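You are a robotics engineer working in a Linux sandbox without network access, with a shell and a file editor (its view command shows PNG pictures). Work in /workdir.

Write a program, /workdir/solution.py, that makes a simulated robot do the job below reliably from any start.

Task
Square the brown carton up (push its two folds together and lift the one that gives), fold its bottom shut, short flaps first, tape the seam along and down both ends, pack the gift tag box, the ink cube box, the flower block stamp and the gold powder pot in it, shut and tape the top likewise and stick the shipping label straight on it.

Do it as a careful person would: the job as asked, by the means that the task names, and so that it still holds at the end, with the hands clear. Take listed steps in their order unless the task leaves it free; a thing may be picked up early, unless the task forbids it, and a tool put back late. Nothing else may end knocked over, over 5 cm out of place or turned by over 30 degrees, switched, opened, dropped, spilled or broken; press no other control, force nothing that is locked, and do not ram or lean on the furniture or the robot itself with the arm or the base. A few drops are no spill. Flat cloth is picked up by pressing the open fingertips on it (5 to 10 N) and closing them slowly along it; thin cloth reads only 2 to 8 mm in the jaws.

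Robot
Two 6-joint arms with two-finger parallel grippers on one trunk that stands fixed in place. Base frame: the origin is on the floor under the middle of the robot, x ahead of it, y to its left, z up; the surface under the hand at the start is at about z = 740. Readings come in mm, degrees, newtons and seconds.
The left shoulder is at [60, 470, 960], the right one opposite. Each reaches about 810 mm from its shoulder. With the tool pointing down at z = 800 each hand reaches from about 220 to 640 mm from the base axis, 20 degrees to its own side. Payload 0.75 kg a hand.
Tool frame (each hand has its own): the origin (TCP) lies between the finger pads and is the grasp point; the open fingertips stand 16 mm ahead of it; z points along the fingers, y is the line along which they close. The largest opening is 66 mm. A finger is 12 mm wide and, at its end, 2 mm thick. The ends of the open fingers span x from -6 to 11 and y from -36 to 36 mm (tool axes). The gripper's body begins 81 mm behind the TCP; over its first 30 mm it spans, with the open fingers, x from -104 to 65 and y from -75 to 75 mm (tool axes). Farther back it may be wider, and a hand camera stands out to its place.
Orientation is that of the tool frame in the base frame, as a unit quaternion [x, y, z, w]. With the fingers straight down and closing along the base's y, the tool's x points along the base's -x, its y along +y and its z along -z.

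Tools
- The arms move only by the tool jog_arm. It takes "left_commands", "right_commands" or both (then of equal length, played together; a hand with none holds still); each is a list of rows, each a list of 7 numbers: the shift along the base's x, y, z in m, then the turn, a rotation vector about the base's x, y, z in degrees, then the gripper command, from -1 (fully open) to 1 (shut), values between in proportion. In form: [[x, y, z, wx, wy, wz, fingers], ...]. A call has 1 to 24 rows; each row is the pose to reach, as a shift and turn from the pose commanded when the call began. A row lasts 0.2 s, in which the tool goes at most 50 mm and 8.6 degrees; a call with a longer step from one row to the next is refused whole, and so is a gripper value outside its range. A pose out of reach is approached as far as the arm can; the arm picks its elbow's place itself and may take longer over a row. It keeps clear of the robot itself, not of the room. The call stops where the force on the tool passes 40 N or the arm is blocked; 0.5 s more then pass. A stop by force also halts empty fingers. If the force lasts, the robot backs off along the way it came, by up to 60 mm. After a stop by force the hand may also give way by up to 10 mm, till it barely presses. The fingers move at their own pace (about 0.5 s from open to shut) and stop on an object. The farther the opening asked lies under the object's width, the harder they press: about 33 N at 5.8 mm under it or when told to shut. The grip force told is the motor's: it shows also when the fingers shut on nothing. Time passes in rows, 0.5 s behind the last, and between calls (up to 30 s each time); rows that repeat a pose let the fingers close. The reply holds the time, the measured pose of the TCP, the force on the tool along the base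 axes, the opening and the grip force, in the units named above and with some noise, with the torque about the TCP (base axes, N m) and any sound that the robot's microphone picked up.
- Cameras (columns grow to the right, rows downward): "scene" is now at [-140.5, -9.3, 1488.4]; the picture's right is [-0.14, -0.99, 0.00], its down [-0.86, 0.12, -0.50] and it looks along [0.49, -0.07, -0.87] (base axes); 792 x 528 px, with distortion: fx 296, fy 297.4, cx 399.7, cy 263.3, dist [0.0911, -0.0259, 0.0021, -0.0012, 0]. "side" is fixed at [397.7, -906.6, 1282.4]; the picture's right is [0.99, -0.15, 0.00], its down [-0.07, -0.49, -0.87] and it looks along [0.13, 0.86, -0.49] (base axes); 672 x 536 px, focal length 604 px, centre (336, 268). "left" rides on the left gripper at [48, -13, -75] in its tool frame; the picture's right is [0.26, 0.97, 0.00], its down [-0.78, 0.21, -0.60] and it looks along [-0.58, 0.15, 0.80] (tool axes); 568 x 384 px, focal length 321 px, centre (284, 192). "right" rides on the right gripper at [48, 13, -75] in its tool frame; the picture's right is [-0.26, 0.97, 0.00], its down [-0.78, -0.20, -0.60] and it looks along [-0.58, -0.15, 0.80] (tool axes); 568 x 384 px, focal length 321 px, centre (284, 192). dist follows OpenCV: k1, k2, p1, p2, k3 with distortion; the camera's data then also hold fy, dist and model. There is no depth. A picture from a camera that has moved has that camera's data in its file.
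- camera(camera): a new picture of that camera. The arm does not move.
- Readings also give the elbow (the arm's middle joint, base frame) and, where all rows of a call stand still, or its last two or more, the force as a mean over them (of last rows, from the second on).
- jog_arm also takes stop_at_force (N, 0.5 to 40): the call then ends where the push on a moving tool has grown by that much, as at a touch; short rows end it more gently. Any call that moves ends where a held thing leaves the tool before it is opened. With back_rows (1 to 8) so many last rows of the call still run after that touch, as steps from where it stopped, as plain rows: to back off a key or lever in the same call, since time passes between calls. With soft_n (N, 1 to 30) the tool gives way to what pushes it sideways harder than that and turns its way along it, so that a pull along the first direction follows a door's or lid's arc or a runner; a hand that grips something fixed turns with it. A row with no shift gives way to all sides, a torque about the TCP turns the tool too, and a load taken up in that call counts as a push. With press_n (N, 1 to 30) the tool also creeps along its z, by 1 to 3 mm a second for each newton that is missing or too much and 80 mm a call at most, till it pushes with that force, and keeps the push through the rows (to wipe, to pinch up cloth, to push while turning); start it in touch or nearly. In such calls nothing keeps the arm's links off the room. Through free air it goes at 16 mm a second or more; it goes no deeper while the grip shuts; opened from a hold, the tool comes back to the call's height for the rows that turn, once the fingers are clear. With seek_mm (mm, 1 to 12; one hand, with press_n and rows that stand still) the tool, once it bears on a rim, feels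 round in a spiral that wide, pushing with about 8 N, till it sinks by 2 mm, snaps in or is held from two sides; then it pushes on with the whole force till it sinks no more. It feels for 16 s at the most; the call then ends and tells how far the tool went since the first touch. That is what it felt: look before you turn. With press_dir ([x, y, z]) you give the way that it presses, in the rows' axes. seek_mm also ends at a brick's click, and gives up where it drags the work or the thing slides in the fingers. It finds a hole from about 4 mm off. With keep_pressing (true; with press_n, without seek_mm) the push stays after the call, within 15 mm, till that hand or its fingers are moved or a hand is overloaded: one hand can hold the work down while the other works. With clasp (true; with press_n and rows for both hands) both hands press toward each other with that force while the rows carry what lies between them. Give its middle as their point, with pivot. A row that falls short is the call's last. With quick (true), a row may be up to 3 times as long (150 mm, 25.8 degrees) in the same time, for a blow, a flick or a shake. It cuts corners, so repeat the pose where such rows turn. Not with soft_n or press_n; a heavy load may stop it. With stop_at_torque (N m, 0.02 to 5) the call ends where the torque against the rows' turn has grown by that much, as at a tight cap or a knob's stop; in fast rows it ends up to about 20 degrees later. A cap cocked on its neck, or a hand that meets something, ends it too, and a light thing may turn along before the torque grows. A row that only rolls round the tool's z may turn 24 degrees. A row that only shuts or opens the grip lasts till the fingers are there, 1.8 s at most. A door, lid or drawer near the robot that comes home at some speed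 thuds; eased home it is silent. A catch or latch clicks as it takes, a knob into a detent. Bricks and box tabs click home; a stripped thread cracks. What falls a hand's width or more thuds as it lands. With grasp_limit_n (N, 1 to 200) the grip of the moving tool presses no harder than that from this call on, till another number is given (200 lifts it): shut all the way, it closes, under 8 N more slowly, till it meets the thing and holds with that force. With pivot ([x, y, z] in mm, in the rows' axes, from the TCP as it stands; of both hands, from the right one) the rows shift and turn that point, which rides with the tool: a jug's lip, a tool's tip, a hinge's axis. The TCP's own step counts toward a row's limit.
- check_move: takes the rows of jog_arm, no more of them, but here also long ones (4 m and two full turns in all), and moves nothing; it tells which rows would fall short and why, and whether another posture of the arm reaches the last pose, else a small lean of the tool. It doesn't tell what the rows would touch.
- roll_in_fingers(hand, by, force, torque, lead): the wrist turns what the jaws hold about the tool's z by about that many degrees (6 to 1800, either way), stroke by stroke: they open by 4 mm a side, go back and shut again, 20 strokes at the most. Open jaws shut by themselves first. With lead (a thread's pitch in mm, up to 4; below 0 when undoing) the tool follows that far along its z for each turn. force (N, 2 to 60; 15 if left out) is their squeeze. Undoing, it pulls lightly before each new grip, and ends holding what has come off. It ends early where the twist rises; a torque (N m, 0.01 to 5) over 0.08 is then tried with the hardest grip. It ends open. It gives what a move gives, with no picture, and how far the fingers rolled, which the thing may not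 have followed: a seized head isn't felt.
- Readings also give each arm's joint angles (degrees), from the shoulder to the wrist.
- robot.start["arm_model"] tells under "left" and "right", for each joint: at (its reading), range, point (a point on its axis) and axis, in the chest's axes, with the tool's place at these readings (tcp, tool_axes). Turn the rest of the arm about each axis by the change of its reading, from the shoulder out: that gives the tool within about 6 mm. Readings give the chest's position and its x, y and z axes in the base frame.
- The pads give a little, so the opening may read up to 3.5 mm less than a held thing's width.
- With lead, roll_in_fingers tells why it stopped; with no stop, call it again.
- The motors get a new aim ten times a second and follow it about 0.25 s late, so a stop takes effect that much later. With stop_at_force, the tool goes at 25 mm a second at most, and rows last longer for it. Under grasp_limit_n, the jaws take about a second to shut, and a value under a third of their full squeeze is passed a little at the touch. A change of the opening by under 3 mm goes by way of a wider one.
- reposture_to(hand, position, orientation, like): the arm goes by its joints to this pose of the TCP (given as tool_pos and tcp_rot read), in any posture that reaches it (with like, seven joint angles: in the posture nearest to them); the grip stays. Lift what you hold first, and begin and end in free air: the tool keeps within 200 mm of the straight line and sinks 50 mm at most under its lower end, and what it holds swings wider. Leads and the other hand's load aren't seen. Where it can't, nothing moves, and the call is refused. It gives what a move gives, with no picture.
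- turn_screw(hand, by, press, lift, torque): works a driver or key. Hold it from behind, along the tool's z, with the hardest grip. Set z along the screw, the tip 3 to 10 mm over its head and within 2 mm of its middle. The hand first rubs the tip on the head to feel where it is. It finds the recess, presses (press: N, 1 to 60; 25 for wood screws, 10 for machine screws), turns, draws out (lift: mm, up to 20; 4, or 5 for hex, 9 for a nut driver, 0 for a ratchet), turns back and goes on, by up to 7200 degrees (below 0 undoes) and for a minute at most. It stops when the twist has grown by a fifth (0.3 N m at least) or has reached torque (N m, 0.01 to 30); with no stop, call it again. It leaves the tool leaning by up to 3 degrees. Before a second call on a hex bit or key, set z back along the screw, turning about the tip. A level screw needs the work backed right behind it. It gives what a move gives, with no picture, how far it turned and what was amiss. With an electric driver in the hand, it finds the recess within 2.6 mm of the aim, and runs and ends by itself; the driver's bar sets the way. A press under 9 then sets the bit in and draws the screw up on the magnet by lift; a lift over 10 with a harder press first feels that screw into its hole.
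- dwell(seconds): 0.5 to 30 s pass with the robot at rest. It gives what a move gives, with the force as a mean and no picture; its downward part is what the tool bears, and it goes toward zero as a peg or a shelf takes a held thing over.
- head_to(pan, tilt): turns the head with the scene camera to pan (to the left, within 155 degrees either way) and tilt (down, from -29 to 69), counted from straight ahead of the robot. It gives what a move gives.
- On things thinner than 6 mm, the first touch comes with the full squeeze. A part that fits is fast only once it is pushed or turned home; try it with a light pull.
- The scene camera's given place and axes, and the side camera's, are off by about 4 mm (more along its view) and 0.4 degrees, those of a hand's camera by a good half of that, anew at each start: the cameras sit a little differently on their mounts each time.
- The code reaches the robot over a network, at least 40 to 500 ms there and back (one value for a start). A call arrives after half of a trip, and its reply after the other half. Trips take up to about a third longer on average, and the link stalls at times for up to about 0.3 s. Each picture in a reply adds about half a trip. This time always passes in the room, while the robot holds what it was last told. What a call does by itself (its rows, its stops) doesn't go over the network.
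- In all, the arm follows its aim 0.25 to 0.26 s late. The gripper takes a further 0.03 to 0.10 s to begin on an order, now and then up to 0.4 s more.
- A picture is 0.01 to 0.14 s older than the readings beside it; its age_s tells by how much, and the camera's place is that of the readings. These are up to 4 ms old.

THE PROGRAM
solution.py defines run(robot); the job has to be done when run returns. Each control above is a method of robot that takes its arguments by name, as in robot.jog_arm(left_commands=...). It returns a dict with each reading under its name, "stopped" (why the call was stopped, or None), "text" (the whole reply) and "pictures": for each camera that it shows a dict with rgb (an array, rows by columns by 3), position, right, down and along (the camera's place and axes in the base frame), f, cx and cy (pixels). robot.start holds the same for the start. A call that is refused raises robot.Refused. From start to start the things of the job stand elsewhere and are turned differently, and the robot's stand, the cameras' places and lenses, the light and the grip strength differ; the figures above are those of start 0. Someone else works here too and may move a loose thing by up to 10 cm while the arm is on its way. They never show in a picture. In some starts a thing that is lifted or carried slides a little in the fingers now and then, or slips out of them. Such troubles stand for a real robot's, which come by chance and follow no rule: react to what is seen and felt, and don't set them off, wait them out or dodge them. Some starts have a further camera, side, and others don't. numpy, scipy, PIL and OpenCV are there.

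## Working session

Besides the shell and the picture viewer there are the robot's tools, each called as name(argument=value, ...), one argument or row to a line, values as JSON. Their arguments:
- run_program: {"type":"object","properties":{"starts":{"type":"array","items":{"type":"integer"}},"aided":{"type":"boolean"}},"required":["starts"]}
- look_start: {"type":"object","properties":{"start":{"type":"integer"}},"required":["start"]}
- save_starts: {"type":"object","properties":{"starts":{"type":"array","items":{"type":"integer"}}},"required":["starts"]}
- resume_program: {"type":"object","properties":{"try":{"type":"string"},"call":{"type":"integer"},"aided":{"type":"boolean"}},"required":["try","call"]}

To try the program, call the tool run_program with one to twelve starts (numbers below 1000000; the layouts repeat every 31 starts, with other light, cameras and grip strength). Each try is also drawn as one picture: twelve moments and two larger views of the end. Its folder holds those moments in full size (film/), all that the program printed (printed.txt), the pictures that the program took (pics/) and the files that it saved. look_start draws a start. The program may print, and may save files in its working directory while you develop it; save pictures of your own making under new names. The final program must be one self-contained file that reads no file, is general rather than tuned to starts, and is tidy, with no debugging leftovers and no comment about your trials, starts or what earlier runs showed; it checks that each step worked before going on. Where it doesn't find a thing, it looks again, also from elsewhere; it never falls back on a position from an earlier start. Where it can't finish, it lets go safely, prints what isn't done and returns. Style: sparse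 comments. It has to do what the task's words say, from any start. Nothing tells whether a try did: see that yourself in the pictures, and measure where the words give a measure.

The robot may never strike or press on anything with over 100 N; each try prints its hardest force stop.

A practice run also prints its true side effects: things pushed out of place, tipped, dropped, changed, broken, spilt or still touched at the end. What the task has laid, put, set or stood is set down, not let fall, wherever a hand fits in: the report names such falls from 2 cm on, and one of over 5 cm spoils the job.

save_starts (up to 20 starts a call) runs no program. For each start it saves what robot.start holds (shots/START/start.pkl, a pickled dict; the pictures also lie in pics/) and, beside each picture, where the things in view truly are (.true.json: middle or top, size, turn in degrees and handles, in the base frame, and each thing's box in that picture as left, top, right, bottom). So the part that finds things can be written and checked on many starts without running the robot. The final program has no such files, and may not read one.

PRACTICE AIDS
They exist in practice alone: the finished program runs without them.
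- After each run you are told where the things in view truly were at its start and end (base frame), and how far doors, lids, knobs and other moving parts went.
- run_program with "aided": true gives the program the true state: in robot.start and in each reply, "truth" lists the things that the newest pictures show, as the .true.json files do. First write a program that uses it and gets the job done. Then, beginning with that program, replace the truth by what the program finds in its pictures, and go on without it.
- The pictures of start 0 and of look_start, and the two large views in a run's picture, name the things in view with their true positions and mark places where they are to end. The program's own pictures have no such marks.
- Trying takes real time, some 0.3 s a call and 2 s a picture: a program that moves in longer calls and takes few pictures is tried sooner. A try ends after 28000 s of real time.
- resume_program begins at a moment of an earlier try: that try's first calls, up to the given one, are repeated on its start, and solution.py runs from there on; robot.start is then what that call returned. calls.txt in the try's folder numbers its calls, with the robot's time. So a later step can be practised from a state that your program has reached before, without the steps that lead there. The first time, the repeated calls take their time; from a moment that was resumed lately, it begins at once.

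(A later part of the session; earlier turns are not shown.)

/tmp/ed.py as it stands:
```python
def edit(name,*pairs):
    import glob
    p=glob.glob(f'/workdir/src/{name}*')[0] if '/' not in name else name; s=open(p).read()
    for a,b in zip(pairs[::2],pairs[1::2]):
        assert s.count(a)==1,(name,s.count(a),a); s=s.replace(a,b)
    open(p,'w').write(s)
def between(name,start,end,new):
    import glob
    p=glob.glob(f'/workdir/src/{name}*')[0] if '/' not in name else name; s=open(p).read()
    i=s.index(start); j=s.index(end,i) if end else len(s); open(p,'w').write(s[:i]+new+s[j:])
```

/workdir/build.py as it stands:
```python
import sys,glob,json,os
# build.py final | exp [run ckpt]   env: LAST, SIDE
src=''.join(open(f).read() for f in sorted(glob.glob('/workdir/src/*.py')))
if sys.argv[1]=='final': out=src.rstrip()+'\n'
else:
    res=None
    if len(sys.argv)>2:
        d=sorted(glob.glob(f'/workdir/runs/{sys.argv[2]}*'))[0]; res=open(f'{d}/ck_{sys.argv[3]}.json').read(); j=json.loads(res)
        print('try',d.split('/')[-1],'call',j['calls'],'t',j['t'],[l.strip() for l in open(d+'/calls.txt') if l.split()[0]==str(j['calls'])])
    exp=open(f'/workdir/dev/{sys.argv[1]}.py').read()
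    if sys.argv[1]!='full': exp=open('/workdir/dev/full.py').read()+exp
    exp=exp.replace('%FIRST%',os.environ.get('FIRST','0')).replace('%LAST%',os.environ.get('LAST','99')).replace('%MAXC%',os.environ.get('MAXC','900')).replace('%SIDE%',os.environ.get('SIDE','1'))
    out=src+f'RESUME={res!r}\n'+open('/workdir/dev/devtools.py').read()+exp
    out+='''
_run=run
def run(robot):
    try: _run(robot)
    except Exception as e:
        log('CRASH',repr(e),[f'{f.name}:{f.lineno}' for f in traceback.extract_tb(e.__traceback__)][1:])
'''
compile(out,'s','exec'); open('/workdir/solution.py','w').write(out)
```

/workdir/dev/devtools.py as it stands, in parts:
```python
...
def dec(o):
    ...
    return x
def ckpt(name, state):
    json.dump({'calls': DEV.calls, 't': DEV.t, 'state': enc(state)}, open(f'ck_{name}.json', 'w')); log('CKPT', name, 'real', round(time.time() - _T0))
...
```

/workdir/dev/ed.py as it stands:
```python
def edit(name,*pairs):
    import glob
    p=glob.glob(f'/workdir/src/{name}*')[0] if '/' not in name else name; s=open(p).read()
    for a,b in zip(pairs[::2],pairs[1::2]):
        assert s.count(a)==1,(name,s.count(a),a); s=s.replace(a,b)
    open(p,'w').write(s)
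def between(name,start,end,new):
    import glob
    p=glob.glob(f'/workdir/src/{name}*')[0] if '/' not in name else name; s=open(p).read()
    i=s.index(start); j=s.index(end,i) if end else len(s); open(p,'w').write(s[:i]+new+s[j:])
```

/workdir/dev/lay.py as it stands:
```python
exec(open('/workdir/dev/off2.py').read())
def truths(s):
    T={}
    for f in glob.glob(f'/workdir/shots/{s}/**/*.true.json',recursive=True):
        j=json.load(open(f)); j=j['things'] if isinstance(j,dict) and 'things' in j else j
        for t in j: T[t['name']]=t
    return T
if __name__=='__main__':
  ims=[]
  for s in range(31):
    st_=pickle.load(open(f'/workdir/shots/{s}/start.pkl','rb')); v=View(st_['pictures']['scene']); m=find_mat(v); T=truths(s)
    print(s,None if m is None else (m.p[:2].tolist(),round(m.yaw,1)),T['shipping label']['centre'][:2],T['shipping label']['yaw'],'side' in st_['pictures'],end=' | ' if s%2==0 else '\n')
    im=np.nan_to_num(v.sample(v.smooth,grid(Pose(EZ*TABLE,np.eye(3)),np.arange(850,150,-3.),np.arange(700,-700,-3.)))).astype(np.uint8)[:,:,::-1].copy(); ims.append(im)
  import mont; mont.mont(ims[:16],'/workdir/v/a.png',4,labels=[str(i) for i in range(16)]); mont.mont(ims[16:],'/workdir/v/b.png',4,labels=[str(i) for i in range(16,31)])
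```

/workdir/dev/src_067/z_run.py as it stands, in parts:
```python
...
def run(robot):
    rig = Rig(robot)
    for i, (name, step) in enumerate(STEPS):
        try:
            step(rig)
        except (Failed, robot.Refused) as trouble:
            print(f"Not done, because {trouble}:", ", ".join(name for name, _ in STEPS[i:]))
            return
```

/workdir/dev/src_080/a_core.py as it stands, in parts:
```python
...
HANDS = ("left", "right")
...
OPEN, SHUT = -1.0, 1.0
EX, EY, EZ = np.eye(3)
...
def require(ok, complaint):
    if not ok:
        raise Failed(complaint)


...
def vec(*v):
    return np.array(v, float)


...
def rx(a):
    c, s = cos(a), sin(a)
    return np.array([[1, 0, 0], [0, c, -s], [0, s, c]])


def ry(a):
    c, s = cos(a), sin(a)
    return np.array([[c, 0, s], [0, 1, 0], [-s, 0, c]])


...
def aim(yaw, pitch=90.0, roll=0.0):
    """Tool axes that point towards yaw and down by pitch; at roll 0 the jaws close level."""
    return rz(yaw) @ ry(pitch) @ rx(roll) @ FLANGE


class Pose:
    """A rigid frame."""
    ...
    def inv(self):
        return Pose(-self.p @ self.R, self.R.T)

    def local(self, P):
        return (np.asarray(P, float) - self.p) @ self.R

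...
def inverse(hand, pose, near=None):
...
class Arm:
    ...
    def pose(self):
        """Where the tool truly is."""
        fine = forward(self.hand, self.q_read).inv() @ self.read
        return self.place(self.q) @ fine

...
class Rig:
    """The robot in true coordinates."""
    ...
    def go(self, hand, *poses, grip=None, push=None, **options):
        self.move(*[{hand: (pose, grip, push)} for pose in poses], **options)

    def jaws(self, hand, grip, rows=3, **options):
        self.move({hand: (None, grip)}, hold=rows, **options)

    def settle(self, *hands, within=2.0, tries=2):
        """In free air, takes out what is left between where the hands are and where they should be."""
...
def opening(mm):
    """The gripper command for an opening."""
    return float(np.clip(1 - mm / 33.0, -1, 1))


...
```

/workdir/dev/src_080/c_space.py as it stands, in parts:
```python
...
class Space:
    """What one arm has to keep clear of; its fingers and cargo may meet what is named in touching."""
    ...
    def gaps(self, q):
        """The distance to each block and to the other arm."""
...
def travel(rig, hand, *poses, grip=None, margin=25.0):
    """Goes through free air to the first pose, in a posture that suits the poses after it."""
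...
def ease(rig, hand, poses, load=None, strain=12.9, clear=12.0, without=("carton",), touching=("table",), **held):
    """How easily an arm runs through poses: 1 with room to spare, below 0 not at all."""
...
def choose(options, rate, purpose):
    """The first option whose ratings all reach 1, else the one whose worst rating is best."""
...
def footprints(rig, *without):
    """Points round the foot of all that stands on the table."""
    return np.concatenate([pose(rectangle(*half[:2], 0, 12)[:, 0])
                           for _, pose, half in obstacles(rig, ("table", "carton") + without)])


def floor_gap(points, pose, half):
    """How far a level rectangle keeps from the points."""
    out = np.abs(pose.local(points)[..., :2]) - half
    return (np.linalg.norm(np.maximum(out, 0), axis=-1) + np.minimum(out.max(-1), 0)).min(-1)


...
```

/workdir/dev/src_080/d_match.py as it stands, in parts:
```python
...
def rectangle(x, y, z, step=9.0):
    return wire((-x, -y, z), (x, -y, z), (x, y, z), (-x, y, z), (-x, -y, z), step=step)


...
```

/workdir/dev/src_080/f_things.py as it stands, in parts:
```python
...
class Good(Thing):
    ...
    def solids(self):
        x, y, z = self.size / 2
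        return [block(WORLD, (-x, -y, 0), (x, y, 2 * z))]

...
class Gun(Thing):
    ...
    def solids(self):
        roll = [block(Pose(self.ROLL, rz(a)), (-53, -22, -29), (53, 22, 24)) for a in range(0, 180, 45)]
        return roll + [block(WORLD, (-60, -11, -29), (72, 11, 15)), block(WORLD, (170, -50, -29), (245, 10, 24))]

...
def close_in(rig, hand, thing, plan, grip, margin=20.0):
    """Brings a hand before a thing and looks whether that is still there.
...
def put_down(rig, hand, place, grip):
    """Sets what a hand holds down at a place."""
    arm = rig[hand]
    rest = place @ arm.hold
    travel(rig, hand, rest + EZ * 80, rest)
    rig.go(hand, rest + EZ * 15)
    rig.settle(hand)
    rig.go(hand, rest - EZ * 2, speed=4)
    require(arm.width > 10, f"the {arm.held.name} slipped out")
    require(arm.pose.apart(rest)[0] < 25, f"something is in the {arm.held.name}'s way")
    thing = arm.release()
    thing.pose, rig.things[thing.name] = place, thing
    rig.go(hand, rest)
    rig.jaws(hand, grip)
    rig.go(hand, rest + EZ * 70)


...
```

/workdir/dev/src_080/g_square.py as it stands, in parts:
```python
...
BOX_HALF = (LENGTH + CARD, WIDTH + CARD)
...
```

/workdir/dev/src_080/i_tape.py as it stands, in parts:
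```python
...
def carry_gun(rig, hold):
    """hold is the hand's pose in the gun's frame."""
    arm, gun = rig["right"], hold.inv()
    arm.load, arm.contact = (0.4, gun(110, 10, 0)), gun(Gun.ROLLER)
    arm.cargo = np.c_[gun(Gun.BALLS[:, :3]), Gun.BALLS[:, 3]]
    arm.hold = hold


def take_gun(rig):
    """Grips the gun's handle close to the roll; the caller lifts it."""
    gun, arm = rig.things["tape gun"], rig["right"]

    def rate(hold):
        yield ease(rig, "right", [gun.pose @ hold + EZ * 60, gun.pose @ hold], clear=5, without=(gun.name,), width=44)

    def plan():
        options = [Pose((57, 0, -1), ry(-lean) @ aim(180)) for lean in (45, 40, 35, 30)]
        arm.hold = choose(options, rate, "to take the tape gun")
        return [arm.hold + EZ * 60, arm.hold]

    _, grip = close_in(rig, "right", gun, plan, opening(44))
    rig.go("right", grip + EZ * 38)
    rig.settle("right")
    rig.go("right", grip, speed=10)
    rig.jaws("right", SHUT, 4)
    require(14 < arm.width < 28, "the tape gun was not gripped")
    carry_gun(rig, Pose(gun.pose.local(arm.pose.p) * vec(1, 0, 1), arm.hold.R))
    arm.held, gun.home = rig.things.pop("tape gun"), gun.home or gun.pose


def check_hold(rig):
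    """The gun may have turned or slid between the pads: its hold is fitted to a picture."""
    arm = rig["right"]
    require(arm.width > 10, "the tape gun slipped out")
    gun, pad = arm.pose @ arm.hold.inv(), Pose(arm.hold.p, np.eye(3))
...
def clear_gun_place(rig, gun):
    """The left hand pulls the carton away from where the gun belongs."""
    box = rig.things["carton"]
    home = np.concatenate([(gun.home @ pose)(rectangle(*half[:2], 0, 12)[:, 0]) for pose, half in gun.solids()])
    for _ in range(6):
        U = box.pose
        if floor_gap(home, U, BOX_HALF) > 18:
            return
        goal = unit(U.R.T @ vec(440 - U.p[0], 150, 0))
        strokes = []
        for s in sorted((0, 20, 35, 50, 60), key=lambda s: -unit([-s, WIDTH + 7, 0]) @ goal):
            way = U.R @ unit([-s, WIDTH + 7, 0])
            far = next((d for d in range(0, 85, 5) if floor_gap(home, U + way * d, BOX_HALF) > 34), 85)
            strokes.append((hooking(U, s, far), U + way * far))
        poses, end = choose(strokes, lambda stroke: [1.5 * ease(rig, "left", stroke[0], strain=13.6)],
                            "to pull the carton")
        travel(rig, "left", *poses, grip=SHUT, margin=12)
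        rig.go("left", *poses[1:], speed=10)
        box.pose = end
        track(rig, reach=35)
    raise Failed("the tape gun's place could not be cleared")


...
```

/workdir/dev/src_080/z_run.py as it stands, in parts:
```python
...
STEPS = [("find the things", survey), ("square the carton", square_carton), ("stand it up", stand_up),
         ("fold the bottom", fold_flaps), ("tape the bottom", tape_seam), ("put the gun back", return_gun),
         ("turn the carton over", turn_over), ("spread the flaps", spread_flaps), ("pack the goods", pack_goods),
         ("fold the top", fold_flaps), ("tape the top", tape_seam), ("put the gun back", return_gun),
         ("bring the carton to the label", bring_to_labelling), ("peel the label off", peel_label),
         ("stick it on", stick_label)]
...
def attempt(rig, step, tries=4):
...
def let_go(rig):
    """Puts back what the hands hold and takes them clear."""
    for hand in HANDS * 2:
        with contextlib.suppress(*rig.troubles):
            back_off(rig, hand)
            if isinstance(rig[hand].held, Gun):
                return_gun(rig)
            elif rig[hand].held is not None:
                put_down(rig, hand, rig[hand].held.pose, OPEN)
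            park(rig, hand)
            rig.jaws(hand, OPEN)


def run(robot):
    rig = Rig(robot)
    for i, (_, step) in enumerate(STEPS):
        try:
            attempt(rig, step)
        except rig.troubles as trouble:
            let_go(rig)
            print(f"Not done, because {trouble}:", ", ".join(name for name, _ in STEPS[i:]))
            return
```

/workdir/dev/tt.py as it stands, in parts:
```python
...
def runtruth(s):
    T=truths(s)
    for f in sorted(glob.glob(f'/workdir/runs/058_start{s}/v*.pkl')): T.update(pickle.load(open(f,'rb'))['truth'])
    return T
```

```bash
cd /workdir && cat dev/dry.py | head -50; ls runs/080_start220 | grep ck_t4[5-9]; grep "tape gun" runs/080_start220/log.txt | head -4 | cut -c1-200; cat src/k_label.py; sed -n 1,130p src/j_pack.py
```

```text
# dry.py [-v] starts... : perfect robot and perception on the true layouts
import sys,os,re
exec(open('/workdir/dev/tt.py').read())
V='-v' in sys.argv; starts=[int(a) for a in sys.argv[1:] if a.isdigit()] or range(31)
def where():
    f=sys._getframe(2)
    while f:
        if f.f_code.co_filename=='lib' and f.f_code.co_name not in ('move','go','jaws','settle','travel','play','park','roll','press','close_in','put_down'): return f'{f.f_code.co_name}:{f.f_lineno}'
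        f=f.f_back
def put(a,q,grip): a.goal=q; a.grip=grip; a.q_read=q-a.offset-FLEX*weight_torque(a.hand,q,a.load); a.read=forward(a.hand,a.q_read); a.width=max(33*(1-grip),2)
NOTE=[]; CNT=[0,0]
def play(self,tracks,hold,**o):
    w=where(); worst={}; lim={h:(99,99,0,0) for h in tracks}; n=len(next(iter(tracks.values()))); CNT[0]+=(n+hold+23)//24; CNT[1]+=n+hold
    for i in range(n):
        for h in tracks:
            q=tracks[h][i][0]; lim[h]=(min(lim[h][0],room(q)),min(lim[h][1],abs(q[4])),max(lim[h][2],np.abs(q-self[h].goal).max()),max(lim[h][3],abs(weight_torque(h,q,self[h].load)[1]))); put(self[h],q,tracks[h][i][1]); self[h].push=tracks[h][i][2]
        if i%2 and i<n-1: continue
        for h in tracks:
            s=Space(self,h,touching=('carton','table','board')+tuple(PLACES)+(('tape gun',) if 'gun' in w else ('shipping label',) if 'label' in w else ()),width=self[h].width)
            for nm,g in zip(s.names+('arm',),s.gaps(self[h].goal)): worst[h[0],nm]=min(worst.get((h[0],nm),999),g)
    bad=[f'{h}:{nm} {g:.0f}' for (h,nm),g in worst.items() if g<(8 if V else 0)]+[f'{h[0]}:room {l[0]:.0f} q4 {l[1]:.0f} step {l[2]:.0f} T {l[3]:.1f}' for h,l in lim.items() if l[0]<2 or l[2]>30 or l[3]>13]
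    if not V: bad=[b for b in bad if 'carton' not in b and not ('arm' in b and 'label' in w)]
    if bad: NOTE.append(f'{w} '+', '.join(bad))
Label.refine=lambda s,v,p,r,w:(p,r>10)
check_hold=lambda rig: None; tape_cover=lambda *a: 1
Rig.heard=property(lambda s:'rip snap',lambda s,v:None)
Rig.play=play; Rig.call=lambda self,name,**k: {'stopped':None}; Rig.look=lambda s,n: CNT.__setitem__(0,CNT[0]+1)
Thing.find0=Thing.find; Flat.find0=Flat.find; Thing.find=Flat.find=lambda *a,**k: True
def track(rig,*a,**k): CNT[0]+=1; return rig.things['carton']
_req=require
def require(ok,text):
    if 'gripped' not in text and 'slipped' not in text and 'cover' not in text: _req(ok,text)
_choose=choose
def choose(options,rate,purpose):
    t=time.time(); c=_choose(options,rate,purpose); r=list(rate(c)); i=[k for k,o in enumerate(options) if o is c][0]; t=time.time()-t
    if V or min(r)<0.6 or t>8: NOTE.append(f'{purpose} #{i} {np.round(np.minimum(r,1),1).tolist()} {t:.0f}s')
    return c
_route=Space.route
def route(self,a,b,m=25.):
    t=time.time()
    try: r=_route(self,a,b,m)
    except Failed:
        for q in (a,b): g=self.gaps(q); NOTE.append(str((q.round(),[( (self.names+('arm',))[i],round(g[i])) for i in np.argsort(g)[:3]])))
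        raise
    if time.time()-t>2: NOTE.append(f'{where()} route {time.time()-t:.0f}s {len(r)}')
    return r
Space.route=route
def why(rig,hand,poses,load=None,without=('carton',),touching=('table',),**held):
    for q in postures(hand,poses[0]):
        track,least=follow(hand,q,poses); sp=Space(rig,hand,without,touching,False,**held); g=np.array([sp.gaps(q) for q in track]).min(0); T=np.array(track)
ck_t452.json
ck_t458.json
ck_t46.json
ck_t473.json
ck_t485.json
ck_t496.json
[165 420s] <genexpr>:1502 tape gun True [ 427.4 -229.7] 4 d4 true None
[401 931s] <genexpr>:1502 tape gun True [ 433.5 -226.6] 5 d7 true None
[474 1084s] <genexpr>:1474 tape gun True [ 449.5 -265.6] 18 d64 true None
[474 1084s] FAILED put the gun back there is no room to take the tape gun ['return_gun:2169', 'take_gun:2008', 'close_in:1498', 'plan:2005', 'choose:2776', 'choose:988', 'require:27'] le[1.3 0.5 1.2] 
# ---------------------------------------------------------------- the label

LABEL_PLACE = Pose((0, -24, TOP), rz(180))
LAYING = ((-18, 100, 20), (-18, 68, 20), (-20, 55, 20), (-30, 40, 22), (-38, 20, 26), (-42, 4, 30))


def peeling(yaw, pitch):
    """The right hand's poses in the label's frame: before its free end, on it, and drawing it off."""
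    grip = tip_at((-42, 0, -1), aim(yaw, pitch, 90))
    shifts = (rz(yaw) @ EX * -32, NOTHING, (-8, 0, 12), (-25, 0, 35), (-40, 0, 70), (-45, 0, 115))
    return [grip + shift for shift in shifts]


def laying(yaw, s, z, tilt):
    """The right hand with the label's end at s and z in the frame of the label's place."""
    return tip_at((s, 0, z), ry(tilt) @ aim(yaw, 0, 90))


def dab(s, z):
    return tip_at((s, 0, z), aim(180, 55))


def label_pinch(rig):
    label = rig.things["shipping label"]
    options = ([(yaw, pitch) for pitch in (20, 27, 34) for yaw in (0, -15, 15, -30, 30)]
               + [(-45, 27), (-45, 34), (-60, 27), (-60, 34), (45, 27), (0, 45)])
    return choose(options, lambda pinch: [ease(rig, "right", [label.pose @ pose for pose in peeling(*pinch)], clear=8,
                                               touching=(label.name,), width=22)], "to take the label")


def bring_to_labelling(rig):
    yaw, _ = label_pinch(rig)

    def rate(U):
        place = U @ LABEL_PLACE
        yield ease(rig, "right", [place @ laying(yaw, *p) for p in LAYING + ((-120, 50, 30),)], clear=4, width=12)
        yield ease(rig, "left", [place @ dab(100, 80), place @ dab(35, 0), place @ dab(-50, 0)])

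    shift(rig, spots(430, 10, ON_END, (-80, -70, -90), 100), rate)


def peel_label(rig):
    label, arm = rig.things["shipping label"], rig["right"]
    way = close_in(rig, "right", label, lambda: peeling(*label_pinch(rig)), opening(22), 10)
    label.pinch = heading(label.pose.R.T @ way[1].R[:, 2])
    rig.go("right", way[0])
    rig.settle("right", within=1)
    rig.go("right", way[1], speed=8)
    rig.jaws("right", SHUT)
    rig.go("right", *way[2:], speed=10)
    hand = laying(label.pinch, -42, 0, 0)
    arm.cargo = np.array([(*hand.local((x, y, 0)), 14) for x in (-30, -5, 20, 45) for y in (-26, 0, 26)])
    travel(rig, "right", *[rig.things["carton"].pose @ LABEL_PLACE @ laying(label.pinch, *p) for p in LAYING])
    if label.refine([rig.look("scene")], label.pose, 10, 5)[1] > 0.35:
        arm.release()
        raise Failed("the label stayed on its feeder")


def press_label(rig, place, *spots_along):
    for s in spots_along:
        rig.go("left", place @ dab(s, 16), speed=12)
        rig.go("left", place @ dab(s, 1), push=-EZ * 10, speed=8)
        rig.go("left", place @ dab(s, 16), speed=8)


def stick_label(rig):
    """The right hand lowers the label's far end on to the carton, and the left presses it on from there."""
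    box, label, arm = rig.things["carton"], rig.things["shipping label"], rig["right"]
    place = box.pose @ LABEL_PLACE
    travel(rig, "left", place @ dab(100, 80), place @ dab(0, 0), grip=opening(40))
    place = track(rig).pose @ LABEL_PLACE
    if arm.cargo is not None:
        travel(rig, "right", *[place @ laying(label.pinch, *p) for p in LAYING])
        rig.settle("right", within=1)
        rig.go("right", *[place @ laying(label.pinch, *p) for p in LAYING[1:]], speed=6)
        arm.release()
    rig.go("left", place @ dab(35, 25))
    press_label(rig, place, 35)
    if arm.grip == SHUT:
        rig.go("left", place @ dab(5, 16), speed=12)
        rig.go("left", place @ dab(5, 1), push=-EZ * 10, speed=8)
        rig.go("right", place @ laying(label.pinch, -40, 8, 30), grip=opening(12), hold=3)
        rig.go("right", place @ laying(label.pinch, -75, 8, 30), speed=4)
        rig.go("right", place @ laying(label.pinch, -120, 50, 30))
        rig.go("left", place @ dab(5, 16), speed=8)
    press_label(rig, place, -25, -47)
    rig.go("left", place @ dab(60, 110))
    park(rig, *HANDS)
    place = track(rig).pose @ LABEL_PLACE
    found, quality = label.refine([rig.look("scene")], place, 25, 15)
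    require(quality > 0.4 and found.apart(place)[1] < 8, "the label does not lie straight on the carton")


# ---------------------------------------------------------------- carrying the carton between the hands

CORNER = vec(LENGTH + CARD, -WIDTH - CARD, 0)
TILTS = (32, 40, 48, 56)


def clasp(hand, tilt, gap, z, roll, skew):
    """An open hand round one of two opposite corners, in the carton's frame. The right one may come askew."""
    side, a = (0, 135 - skew) if hand == "right" else (180, 135)
    tips = CORNER - 33 * vec(sin(a), cos(a), 0) - gap * vec(cos(a), sin(a), 0)
    return Pose(EZ * z, rz(side)) @ tip_at(tips, aim(a, tilt, roll))


def clasp_ease(rig, U, tilt, *manner):
    return (ease(rig, h, [U @ clasp(h, tilt, gap, *manner) for gap in (42, 0)], strain=13.4) for h in HANDS)


def carry(rig, ends, route, rate_end, manners, expected=()):
    """Takes the carton by two corners to the first good one of ends.

    route(start, tilt, *end) gives the carton's poses, each with the hands' tilt."""
    box, feet = rig.things["carton"], footprints(rig)

    def poses(hand, way):
        apart = [pose @ clasp(hand, tilt, 42, *manner) for pose, tilt in (way[0], way[-1])]
        return apart[:1] + [pose @ clasp(hand, tilt, 0, *manner) for pose, tilt in way] + apart[1:]

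    def rate(option):
        yield (floor_gap(feet, option[0], BOX_HALF) + 5) / 35
        yield (100 - overhang(rig, option[0], BOX_HALF)) / 50
        for h in HANDS:
            yield ease(rig, h, poses(h, route(box.pose, tilt, *option)), strain=13.4, clear=6)
        yield from rate_end(option[0])

    tilt, *manner = choose([(tilt, *manner) for manner in manners for tilt in TILTS],
                           lambda way: (2 * r for r in clasp_ease(rig, box.pose, *way)), "to clasp the carton")
    option = choose(ends, rate, "to move the carton")
    for h in HANDS:
        travel(rig, h, *poses(h, route(box.pose, tilt, *option)), grip=OPEN)
    way = route(track(rig).pose, tilt, *option)
    rig.move({h: box.pose @ clasp(h, tilt, 14, *manner) for h in HANDS}, speed=10)
    rig.settle(*HANDS)
    stops = [{h: (pose @ clasp(h, tilt, 0, *manner), None, -SIDE[h] * 11 * pose.R @ unit(CORNER)) for h in HANDS}
             for pose, tilt in way]
    rig.move(stops[0], speed=4)
    box.expected = expected
    rig.move(*stops[1:-1], speed=12)
    rig.move(stops[-1], speed=6)
    rig.move({h: poses(h, way)[-1] for h in HANDS}, speed=8)
    box.pose, box.expected = option[0], ()


def shift(rig, ends, rate_end):
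    """Carries the carton just over the table."""
    def route(start, tilt, end):
        return [(start, tilt)] + [(start.towards(end, t) + EZ * 4, tilt) for t in (0, 0.33, 0.66, 1)] + [(end, tilt)]

    carry(rig, [(U,) for U in ends], route, rate_end, [(12, 0, skew) for skew in (0, 12, 22)])
    track(rig)


def turn_over(rig):
    """Turns the carton about its diagonal and sets it on its taped bottom."""
    box, axle, manner = rig.things["carton"], Pose(-EZ * 16, rz(heading(CORNER))), (-16, 180, 0)
    if not box.taped:
        return
    if max(min(clasp_ease(rig, box.pose, tilt, *manner)) for tilt in TILTS) < 0.25:
        shift(rig, spots(440, 60, ON_FLAPS, (-50, -65, -35), 80), lambda U: clasp_ease(rig, U, TILTS[0], *manner))
    turned = Carton(Pose((425, 35, ON_END), rz(-100)))
    turned.flaps.update({(n, -1): 90.0 for n in SHORT + LONG})

    def route(start, tilt, end, sense):
        down, high = end @ Pose(NOTHING, rx(180)), Pose((430, end.p[1] - 20, 925), rz(-75))
        return ([(start, tilt), (start + EZ * 30, tilt - 5)]
                + [(high @ Pose(NOTHING, rx(sense * a)) @ axle.inv(), 15 * cos(a)) for a in range(0, 181, 15)]
                + [(down + EZ * 25, -30), (down + EZ * 2, -34)])

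    def rate(U):
        yield from closing_ease(rig, U, -50)
        for hand, n in zip(HANDS * 2, (LEFT, RIGHT, BACK, FRONT)):
            yield spreading_slope(rig, U, hand, n)[0] / 0.7
        for name in PLACES:
            yield max(stowing_ease(rig, U, rig.things[name], less) for less in PLACES[name][4]) / 0.7

    ends = [(U, sense) for U in spots(410, 25, ON_END, (-102, -92, -110), 100) for sense in (1, -1)]
    carry(rig, ends, route, rate, [manner], [turned])
    box.flaps, box.taped = turned.flaps, False
    track(rig, 9)


# ---------------------------------------------------------------- packing

# x, y and yaw in the carton; the hand's best pitch, by how much less it still clears the rim, and its offset.
PLACES = {"gift tag box": (-57, 19, 0, 90, (0, 8, 16), 8),
          "ink cube box": (47, -24, 0, 78, (0, 8, -8), 0),
          "flower block stamp": (40, 39, 90, 72, (0, 8, -8), 0),
          "gold powder pot": (-45, -45, -90, 78, (0, 8, 16, -8, -16), 0)}


def spreading(U, n, yaw, pitch):
    """A hand's tips come down inside a flap, bend it far outwards and rise again."""
    way = ((0, 105, 30), (0, 62, 30 if n[0] else 22), (-15, 62, 7), (-30, 62, 5), (-45, 60, 4), (-60, 58, 4),
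           (-85, 54, 3), (-105, 52, 3), (-70, 60, 4), (-40, 75, 10), (-25, 115, 10))
    return [tip_at((U @ Carton.hinge(n, angle))(r, 0, -gap), aim(yaw, pitch)) for angle, r, gap in way]


def spreading_slope(rig, U, hand, n):
    yaw = {LEFT: -85, RIGHT: 70, BACK: -75, FRONT: 65}[n]
    return easiest(rig, hand, lambda slope: spreading(U, n, *slope), [(yaw, pitch) for pitch in (59, 52, 45)])


def spread_flaps(rig):
    """Bends the top flaps outwards, opposite ones together, to make room for the hand."""
    box = rig.things["carton"]
    for pair in ((LEFT, RIGHT), (BACK, FRONT)):
        if max(box.flaps[n, 1] for n in pair) < -30:
            continue
        styles = {h: (n, *spreading_slope(rig, box.pose, h, n)[1]) for h, n in zip(HANDS, pair)}
        for h in HANDS:
            travel(rig, h, *spreading(box.pose, *styles[h]), grip=SHUT, margin=15)
        track(rig)
        stops = [dict(zip(HANDS, poses)) for poses in zip(*[spreading(box.pose, *styles[h]) for h in HANDS])]
        rig.move(*stops[:-3], speed=10)
        rig.move(*stops[-3:], speed=15)
        box.flaps.update({(n, 1): -54 for n in pair})
    park(rig, "right")
    track(rig, 24)


def lowering(U, good):
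```

```bash
cd /workdir && cat dev/tt.py | head -40; cat > dev/g1.py <<'E'
import sys,json,glob
exec(open('/workdir/dev/tt.py').read().split('def ')[0]) if False else None
src=''.join(open(f).read() for f in sorted(glob.glob('/workdir/src/*.py')))
exec(compile(src,'lib','exec'))
d=open('/workdir/dev/devtools.py').read()
class DEV: robot=None
exec(d[d.index('def tup'):d.index('def ckpt')])
np.set_printoptions(precision=1,suppress=True,linewidth=170)
def load(f): return dec(json.load(open('/workdir/runs/'+f))['state'])['rig']
E
cat > dev/g2.py <<'E'
exec(open('/workdir/dev/g1.py').read())
rig=load('080_start220/ck_t485.json'); gun=rig.things['tape gun']; lab=rig.things['shipping label']
print(gun.pose.p,gun.pose.yaw,gun.home.p,gun.home.yaw,lab.pose.p,lab.pose.yaw)
print('feeder corners in gun frame',gun.pose.local(lab.pose(np.array([(-33,-60,0),(-33,60,0),(85,60,0),(85,-60,0),(-57,38,0)]))))
for width in (44,34):
  for x in (57,):
    for lean in (45,30,15,0,-15):
      for side_ in (0,10,20):
        hold=Pose((x,0,-1),rx(-side_)@ry(-lean)@aim(180)); P=gun.pose@hold; q=inverse('right',rig['right'].base.inv()@P)
        if q is None: print('unreach'); continue
        sp=Space(rig,'right',('tape gun',),('table',),False,width); g=sp.gaps(q); i=g.argmin()
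        print(width,lean,side_,sp.names[i],round(g[i]),round(ease(rig,'right',[P+EZ*60,P],clear=5,without=('tape gun',),width=width),2))
E
python3 dev/g2.py
```

```text
exec(open('/workdir/dev/tc.py').read())
exec(open('/workdir/dev/lay.py').read().split("if __name__")[0].split('\n',1)[1])
def truepose(th,T):
    if isinstance(th,Gun):
        t=T.get('teal tape gun'); return t and Pose(Pose((*t['centre'][:2],769),rz(t['yaw']))(-93.5,-17.5,0),rz(t['yaw']))
    if isinstance(th,Flat): t=T.get('brown carton'); return t and Pose((*t['centre'][:2],740),rz(t['yaw']))
    t=T.get(th.name)
    return t and Pose((*t['centre'][:2],th.z),rz(t['yaw']+(90 if isinstance(th,Label) else 0)))
def err(th,T):
    p=truepose(th,T)
    if p is None: return None
    return np.r_[(th.pose.p-p.p)[:2],0 if getattr(th,'round',0) else wrap(th.pose.yaw-p.yaw,180 if isinstance(th,Good) else 360)]
def drawt(v,th,im,pose=None,z=2,col=(0,255,255)):
    pose=pose or th.pose; W=th.wires()[:,0]; W=W[~hidden(W,pose.local(v.pose.p),th.solids())]
    for u in (v.project(pose(W))+.5)*z: cv2.circle(im,tuple(u.astype(int)),1,col,-1)
def runtruth(s):
    T=truths(s)
    for f in sorted(glob.glob(f'/workdir/runs/058_start{s}/v*.pkl')): T.update(pickle.load(open(f,'rb'))['truth'])
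    return T
[ 365.9 -311.   769. ] 17.901709470640505 [ 341.9 -252.   769. ] 4.896011235172153 [ 369.9 -413.5  815. ] 20.0
feeder corners in gun frame [[ -58.5 -159.9   46. ]
 [ -62.9  -40.    46. ]
 [  55.   -35.7   46. ]
 [  59.4 -155.6   46. ]
 [ -86.   -62.8   46. ]]
44 45 0 shipping label -8 -0.58
44 45 10 shipping label -2 0.06
44 45 20 shipping label 2 0.67
44 30 0 shipping label -8 -1
44 30 10 shipping label -1 0.21
44 30 20 shipping label 5 0.98
44 15 0 shipping label -8 -0.57
44 15 10 shipping label -1 0.3
44 15 20 shipping label 6 1.09
44 0 0 shipping label -7 -1
44 0 10 shipping label 0 0.34
44 0 20 shipping label 6 1.09
unreach
44 -15 10 shipping label 0 0.37
44 -15 20 shipping label 6 1.15
34 45 0 shipping label -3 0.04
34 45 10 shipping label 2 0.68
34 45 20 shipping label 7 1.26
34 30 0 shipping label -3 -1
34 30 10 shipping label 4 0.82
34 30 20 shipping label 10 1.57
34 15 0 shipping label -3 -0.0
34 15 10 shipping label 4 0.92
34 15 20 shipping label 10 1.68
34 0 0 shipping label -2 -1
34 0 10 shipping label 5 0.96
34 0 20 shipping label 10 1.68
unreach
34 -15 10 shipping label 5 0.7
34 -15 20 shipping label 11 1.4
```

```bash
cd /workdir/dev && cat > e_tmp.py <<'E'
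from ed import *
edit('i_','''    """Grips the gun's handle close to the roll; the caller lifts it."""
    gun, arm = rig.things["tape gun"], rig["right"]

    def rate(hold):
        yield ease(rig, "right", [gun.pose @ hold + EZ * 60, gun.pose @ hold], clear=5, without=(gun.name,), width=44)

    def plan():
        options = [Pose((57, 0, -1), ry(-lean) @ aim(180)) for lean in (45, 40, 35, 30)]
        arm.hold = choose(options, rate, "to take the tape gun")
        return [arm.hold + EZ * 60, arm.hold]

    _, grip = close_in(rig, "right", gun, plan, opening(44))
    rig.go("right", grip + EZ * 38)
    rig.settle("right")
    rig.go("right", grip, speed=10)
    rig.jaws("right", SHUT, 4)
    require(14 < arm.width < 28, "the tape gun was not gripped")
    carry_gun(rig, Pose(gun.pose.local(arm.pose.p) * vec(1, 0, 1), arm.hold.R))
''','''    """Grips the gun's handle close to the roll; the caller lifts it."""
    gun, arm, chosen = rig.things["tape gun"], rig["right"], []

    def way(lean, aside, _):
        return [Pose((57, 0, -1), rx(aside)) @ Pose(EZ * z, ry(-lean) @ aim(180)) for z in (60, 38, 0)]

    def rate(style):
        yield 1 if style[2] == 44 else 0.35 - abs(style[1]) / 100
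        yield ease(rig, "right", [gun.pose @ pose for pose in way(*style)], clear=5, without=(gun.name,),
                   width=style[2])

    def plan():
        styles = [(lean, aside, width) for aside, width in ((0, 44), (0, 35), (-8, 35), (8, 35), (-16, 35), (16, 35))
                  for lean in (45, 40, 35, 30)]
        chosen[:] = choose(styles, rate, "to take the tape gun")
        return way(*chosen)

    _, near, grip = close_in(rig, "right", gun, plan, opening(44))
    rig.go("right", near, grip=opening(chosen[2]))
    rig.settle("right")
    rig.go("right", grip, speed=10)
    rig.jaws("right", SHUT, 4)
    require(14 < arm.width < 30, "the tape gun was not gripped")
    carry_gun(rig, Pose(gun.pose.local(arm.pose.p) * vec(1, 0, 1), ry(-chosen[0]) @ aim(180)))
''',
'''    """The left hand pulls the carton away from where the gun belongs."""
    box = rig.things["carton"]
    home = np.concatenate([(gun.home @ pose)(rectangle(*half[:2], 0, 12)[:, 0]) for pose, half in gun.solids()])
''','''    """The left hand pulls the carton away from where the gun belongs, and from where the gripper's body will be."""
    box = rig.things["carton"]
    home = np.concatenate([(gun.home @ pose)(rectangle(*half[:2], 0, 12)[:, 0]) for pose, half in gun.solids()]
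                          + [(gun.home @ rig["right"].hold)(rectangle(20, 70, -97, 12)[:, 0])])
''')
edit('f_','travel(rig, hand, rest + EZ * 80, rest)','travel(rig, hand, rest + EZ * (110 if arm.load else 80), rest)')
edit('z_','''    for i, (_, step) in enumerate(STEPS):
        try:
            attempt(rig, step)
        except rig.troubles as trouble:
            let_go(rig)
            print(f"Not done, because {trouble}:", ", ".join(name for name, _ in STEPS[i:]))
            return
''','''    for i, (name, step) in enumerate(STEPS):
        try:
            attempt(rig, step)
        except rig.troubles as trouble:
            let_go(rig)
            if step is not return_gun or rig["right"].held is not None:
                print(f"Not done, because {trouble}:", ", ".join(name for name, _ in STEPS[i:]))
                return
            print(f"Not done, because {trouble}: {name}")
            rig.things["tape gun"].lost = False
''')
edit('z_','''    for hand in HANDS * 2:
        with''','''    for hand in HANDS * 2:
        with''')
E
python3 e_tmp.py; cat > g3.py <<'E'
exec(open('/workdir/dev/g1.py').read())
for f in sorted(glob.glob('/workdir/runs/0[78][06]_start2*/ck_4.json')+glob.glob('/workdir/runs/0[78][06]_start2*/ck_10.json')):
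    rig=load(f[14:]); gun=rig['right'].held; U=rig.things['carton'].pose
    a=np.concatenate([(gun.home @ pose)(rectangle(*half[:2], 0, 12)[:, 0]) for pose, half in gun.solids()])
    rest=gun.home @ rig["right"].hold
    b=rest(rectangle(20, 70, -97, 12)[:, 0])
    q=inverse('right',rig['right'].base.inv()@rest); sp=Space(rig,'right',(),('table','carton'),False,44); g=sp.gaps(q); gc=min(x for n,x in zip(sp.names,g) if n=='carton')
    print(f[18:],round(floor_gap(a,U,BOX_HALF)),round(floor_gap(b,U,BOX_HALF)),'body gap',round(gc),'ease',round(ease(rig,'right',[rest+EZ*110,rest],rig['right'].load),1))
E
python3 g3.py
```

```text
start200/ck_10.json -52 -77 body gap -18 ease 1.3
start200/ck_4.json -53 -76 body gap -30 ease 1.3
start201/ck_10.json 20 7 body gap 2 ease 1.7
start201/ck_4.json 5 -12 body gap -15 ease 1.9
start202/ck_10.json 5 -1 body gap -7 ease 1.3
start202/ck_4.json -18 -31 body gap -16 ease 2.0
start203/ck_10.json -71 18 body gap 12 ease 1.8
start203/ck_4.json -78 2 body gap -5 ease 0.6
start204/ck_10.json 13 66 body gap 59 ease 1.8
start204/ck_4.json 14 43 body gap 34 ease 1.8
start205/ck_10.json -72 -64 body gap -17 ease 2.2
start205/ck_4.json -76 -57 body gap -16 ease 1.7
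start207/ck_10.json -64 -78 body gap -18 ease 2.0
start207/ck_4.json -61 -78 body gap -27 ease 1.7
start209/ck_10.json -76 7 body gap 1 ease 1.2
start209/ck_4.json -76 -17 body gap -17 ease 1.3
start210/ck_10.json 14 62 body gap 55 ease 1.5
start210/ck_4.json 7 43 body gap 35 ease 1.8
start211/ck_10.json -64 -22 body gap -16 ease 2.0
start211/ck_4.json -65 -45 body gap -15 ease 1.9
start212/ck_10.json -3 58 body gap 52 ease 2.0
start212/ck_4.json -16 41 body gap 34 ease 0.5
start213/ck_10.json -60 -45 body gap -17 ease 0.9
start213/ck_4.json -78 -52 body gap -16 ease 1.5
start214/ck_10.json -50 -13 body gap -13 ease 1.7
start214/ck_4.json -57 -30 body gap -15 ease 0.9
start215/ck_10.json 62 24 body gap 17 ease 1.4
start215/ck_4.json 50 5 body gap -3 ease 0.6
start216/ck_4.json -76 -39 body gap -14 ease 0.8
start217/ck_10.json 49 65 body gap 58 ease 1.3
start217/ck_4.json 38 46 body gap 38 ease 1.2
start218/ck_10.json 30 34 body gap 28 ease 1.3
start218/ck_4.json 1 2 body gap -5 ease 1.8
start219/ck_10.json 58 23 body gap 17 ease 1.8
start219/ck_4.json 60 18 body gap 10 ease 1.8
start220/ck_10.json -42 44 body gap 37 ease 1.6
start220/ck_4.json -49 23 body gap 16 ease 1.8
start221/ck_10.json 2 75 body gap 69 ease 2.0
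start221/ck_4.json 1 53 body gap 45 ease 1.7
start222/ck_10.json -67 -7 body gap -7 ease 0.6
start222/ck_4.json -76 -14 body gap -14 ease 0.8
start223/ck_10.json -75 -29 body gap -16 ease 2.2
start223/ck_4.json -74 -31 body gap -15 ease 2.1
```

```bash
cd /workdir/dev && cat > g4.py <<'E'
exec(open('/workdir/dev/g1.py').read())
travel=lambda *a,**k: None
track=lambda rig,*a,**k: N.append(1)
Rig.go=lambda *a,**k: None
for f in sorted(glob.glob('/workdir/runs/0[78][06]_start2*/ck_4.json')+glob.glob('/workdir/runs/0[78][06]_start2*/ck_10.json')):
    out=[]
    for new in (0,1):
        rig=load(f[14:]); gun=rig['right'].held; N=[]; rest=gun.home @ rig["right"].hold
        if not new: rig['right'].hold=Pose((0,-900,0),np.eye(3))
        try: clear_gun_place(rig,gun)
        except Failed as e: out.append(str(e))
        U=rig.things['carton'].pose
        q=inverse('right',rig['right'].base.inv()@rest); rig['right'].cargo=None; sp=Space(rig,'right',(),('table','carton'),False,44); g=sp.gaps(q); gc=min(x for n,x in zip(sp.names,g) if n=='carton')
        out.append(f"n{len(N)} {U.p[:2].round()} body {gc:.0f} others {floor_gap(footprints(rig),U,BOX_HALF):.0f}")
    print(f[18:],*out,sep=' | ')
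E
python3 g4.py
```

```text
start200/ck_10.json | n2 [472.  56.] body 51 others 136 | n2 [472.  56.] body 51 others 136
start200/ck_4.json | n2 [451.  57.] body 40 others 142 | n2 [451.  57.] body 40 others 142
start201/ck_10.json | n0 [421. -94.] body 2 others 112 | n1 [470. -25.] body 85 others 145
start201/ck_4.json | n2 [501. -15.] body 106 others 115 | n2 [501. -15.] body 106 others 115
start202/ck_10.json | n1 [451.   0.] body 74 others 135 | n1 [451.   0.] body 74 others 135
start202/ck_4.json | n2 [506.  11.] body 110 others 82 | n2 [506.  11.] body 110 others 82
start203/ck_10.json | n2 [477.  16.] body 134 others 8 | n2 [477.  16.] body 134 others 8
start203/ck_4.json | n2 [458.  26.] body 139 others 26 | n2 [458.  26.] body 139 others 26
start204/ck_10.json | n1 [452. -59.] body 104 others 137 | n1 [452. -59.] body 104 others 137
start204/ck_4.json | n1 [456. -58.] body 98 others 119 | n1 [456. -58.] body 98 others 119
start205/ck_10.json | n3 [438.  93.] body 99 others 94 | n3 [438.  93.] body 99 others 94
start205/ck_4.json | n3 [440.  94.] body 105 others 92 | n3 [440.  94.] body 105 others 92
start207/ck_10.json | n3 [459.  93.] body 93 others 118 | n3 [459.  93.] body 93 others 118
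start207/ck_4.json | n2 [441.  69.] body 68 others 132 | n2 [441.  69.] body 68 others 132
start209/ck_10.json | n2 [475.  33.] body 136 others 31 | n2 [475.  33.] body 136 others 31
start209/ck_4.json | n2 [460.  37.] body 132 others 46 | n2 [460.  37.] body 132 others 46
start210/ck_10.json | n1 [453. -47.] body 114 others 145 | n1 [453. -47.] body 114 others 145
start210/ck_4.json | n1 [481. -53.] body 120 others 122 | n1 [481. -53.] body 120 others 122
start211/ck_10.json | n2 [475.  28.] body 104 others 97 | n2 [475.  28.] body 104 others 97
start211/ck_4.json | n2 [454.  31.] body 97 others 118 | n2 [454.  31.] body 97 others 118
start212/ck_10.json | n1 [453. -64.] body 97 others 42 | n1 [453. -64.] body 97 others 42
start212/ck_4.json | n1 [442. -60.] body 99 others 53 | n1 [442. -60.] body 99 others 53
start213/ck_10.json | n2 [454.  83.] body 99 others 146 | n2 [454.  83.] body 99 others 146
start213/ck_4.json | n3 [507.  86.] body 128 others 119 | n3 [507.  86.] body 128 others 119
start214/ck_10.json | n2 [475.  38.] body 120 others 102 | n2 [475.  38.] body 120 others 102
start214/ck_4.json | n2 [456.  38.] body 120 others 121 | n2 [456.  38.] body 120 others 121
start215/ck_10.json | n0 [428. -97.] body 17 others 119 | n0 [428. -97.] body 17 others 119
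start215/ck_4.json | n0 [ 420. -112.] body -3 others 112 | n1 [435. -86.] body 26 others 127
start216/ck_4.json | n2 [494.  48.] body 114 others 71 | n2 [494.  48.] body 114 others 71
start217/ck_10.json | n0 [425. -96.] body 58 others 116 | n0 [425. -96.] body 58 others 116
start217/ck_4.json | n0 [ 424. -118.] body 38 others 116 | n0 [ 424. -118.] body 38 others 116
start218/ck_10.json | n0 [428. -82.] body 28 others 120 | n0 [428. -82.] body 28 others 120
start218/ck_4.json | n1 [487. -61.] body 80 others 106 | n1 [487. -61.] body 80 others 106
start219/ck_10.json | n0 [ 443. -102.] body 17 others 134 | n0 [ 443. -102.] body 17 others 134
start219/ck_4.json | n0 [444. -99.] body 10 others 136 | n0 [444. -99.] body 10 others 136
start220/ck_10.json | n1 [476. -29.] body 122 others 38 | n1 [476. -29.] body 122 others 38
start220/ck_4.json | n2 [456.  -9.] body 131 others 57 | n2 [456.  -9.] body 131 others 57
start221/ck_10.json | n1 [447. -68.] body 109 others 125 | n1 [447. -68.] body 109 others 125
start221/ck_4.json | n1 [436. -66.] body 105 others 127 | n1 [436. -66.] body 105 others 127
start222/ck_10.json | n2 [460.  43.] body 135 others 23 | n2 [460.  43.] body 135 others 23
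start222/ck_4.json | n2 [458.  41.] body 136 others 25 | n2 [458.  41.] body 136 others 25
start223/ck_10.json | n2 [459.  85.] body 115 others 108 | n2 [459.  85.] body 115 others 108
start223/ck_4.json | n2 [438.  83.] body 104 others 129 | n2 [438.  83.] body 104 others 129
```

```bash
cd /workdir && MAXC=900 SIDE=1 python3 build.py full 080_start220 t485
```

```text
try 080_start220 call 485 t 1099.9 ['485 1100.0 s camera']
```

resume_program(
  try="080_start220",
  call=485,
)

```text
start 220: the program ran to its end; ended at 1240 s after 75 calls; force stops 0; side effects: none; picture: runs/081_start220/film.png
truly, at the start (base frame, mm): gift tag box middle [372.0, 370.0, 763.0], turned -16.0 degrees; brown carton inside top [452.0, 124.0, 818.0], turned -179.0 degrees; ink cube box middle [353.0, 303.0, 761.0], turned -16.0 degrees; flower block stamp middle [391.0, 442.0, 761.0], turned -16.0 degrees; gold powder pot middle [411.0, 511.0, 768.0], turned -16.0 degrees; shipping label middle [362.0, -410.0, 815.0], turned -69.0 degrees; brown carton back top flap middle [305.0, -3.0, 751.0], turned to 0.0 degrees (shut 90.0, open 0.0); brown carton back wall middle [303.0, 81.0, 751.0], turned to 178.0 degrees (shut 90.0, open 0.0); brown carton right top flap middle [275.0, 0.0, 744.0], turned to -0.0 degrees (shut 90.0, open 0.0); order board middle [382.0, 407.0, 744.0], turned -16.0 degrees; brown carton back bottom flap middle [301.0, 165.0, 751.0], turned to 0.0 degrees (shut 90.0, open 0.0); brown carton front top flap middle [455.0, 1.0, 742.0], turned to 0.0 degrees (shut 90.0, open 0.0); brown carton left top flap middle [485.0, 5.0, 748.0], turned to 0.0 degrees (shut 90.0, open 0.0); brown carton left wall middle [483.0, 85.0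, 748.0], turned to 2.0 degrees (shut 90.0, open 0.0); brown carton front bottom flap middle [451.0, 168.0, 742.0], turned to 0.0 degrees (shut 90.0, open 0.0); brown carton left bottom flap middle [482.0, 165.0, 748.0], turned to 0.0 degrees (shut 90.0, open 0.0)
truly, at the end (base frame, mm): brown carton middle [420.0, 84.0, 787.0], turned -80.0 degrees; gift tag box middle [352.0, 127.0, 762.0], turned -80.0 degrees; ink cube box middle [331.0, 24.0, 760.0], turned -79.0 degrees; flower block stamp middle [394.0, 38.0, 761.0], turned 9.0 degrees; gold powder pot middle [291.0, 107.0, 768.0], turned 165.0 degrees; shipping label middle [313.0, 71.0, 835.0], turned 11.0 degrees; label feeder middle [387.0, -401.0, 777.0], turned -69.0 degrees; order board middle [359.0, 411.0, 744.0], turned -24.0 degrees; purple napkin middle [620.0, -535.0, 766.0], its own corners [[522.0, -467.0, 747.0], [578.0, -554.0, 793.0], [692.0, -592.0, 769.0], [675.0, -467.0, 754.0]], 29% lying open; teal napkin middle [622.0, 554.0, 764.0], its own corners [[545.0, 623.0, 744.0], [537.0, 500.0, 769.0], [699.0, 497.0, 753.0], [710.0, 623.0, 773.0]], 31% lying open; teal tape gun middle [433.0, -225.0, 769.0], turned 5.0 degrees; brown carton left wall middle [325.0, 175.0, 787.0], turned to 89.7 degrees (shut 90.0, open 0.0)
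truly, parts that move: brown carton back top flap turns from 90 (shut) to 0 (open) degrees: 0 at the start, -98.6 to 90.3 on the way, 90.3 at the end; brown carton back wall turns from 90 (shut) to 0 (open) degrees: 178 at the start, 45 to 178 on the way, 90.3 at the end; brown carton right top flap turns from 90 (shut) to 0 (open) degrees: -0 at the start, -106.1 to 122.2 on the way, 90 at the end; brown carton back bottom flap turns from 90 (shut) to 0 (open) degrees: 0 at the start, -1.8 to 90.3 on the way, 90 at the end; brown carton front top flap turns from 90 (shut) to 0 (open) degrees: 0 at the start, -92.3 to 90.3 on the way, 90.2 at the end; brown carton left top flap turns from 90 (shut) to 0 (open) degrees: 0 at the start, -102.5 to 115.5 on the way, 90 at the end; brown carton left wall turns from 90 (shut) to 0 (open) degrees: 2 at the start, 2 to 135 on the way, 89.7 at the end; brown carton front bottom flap turns from 90 (shut) to 0 (open) degrees: 0 at the start, -1.5 to 90.3 on the way, 90 at the end
```

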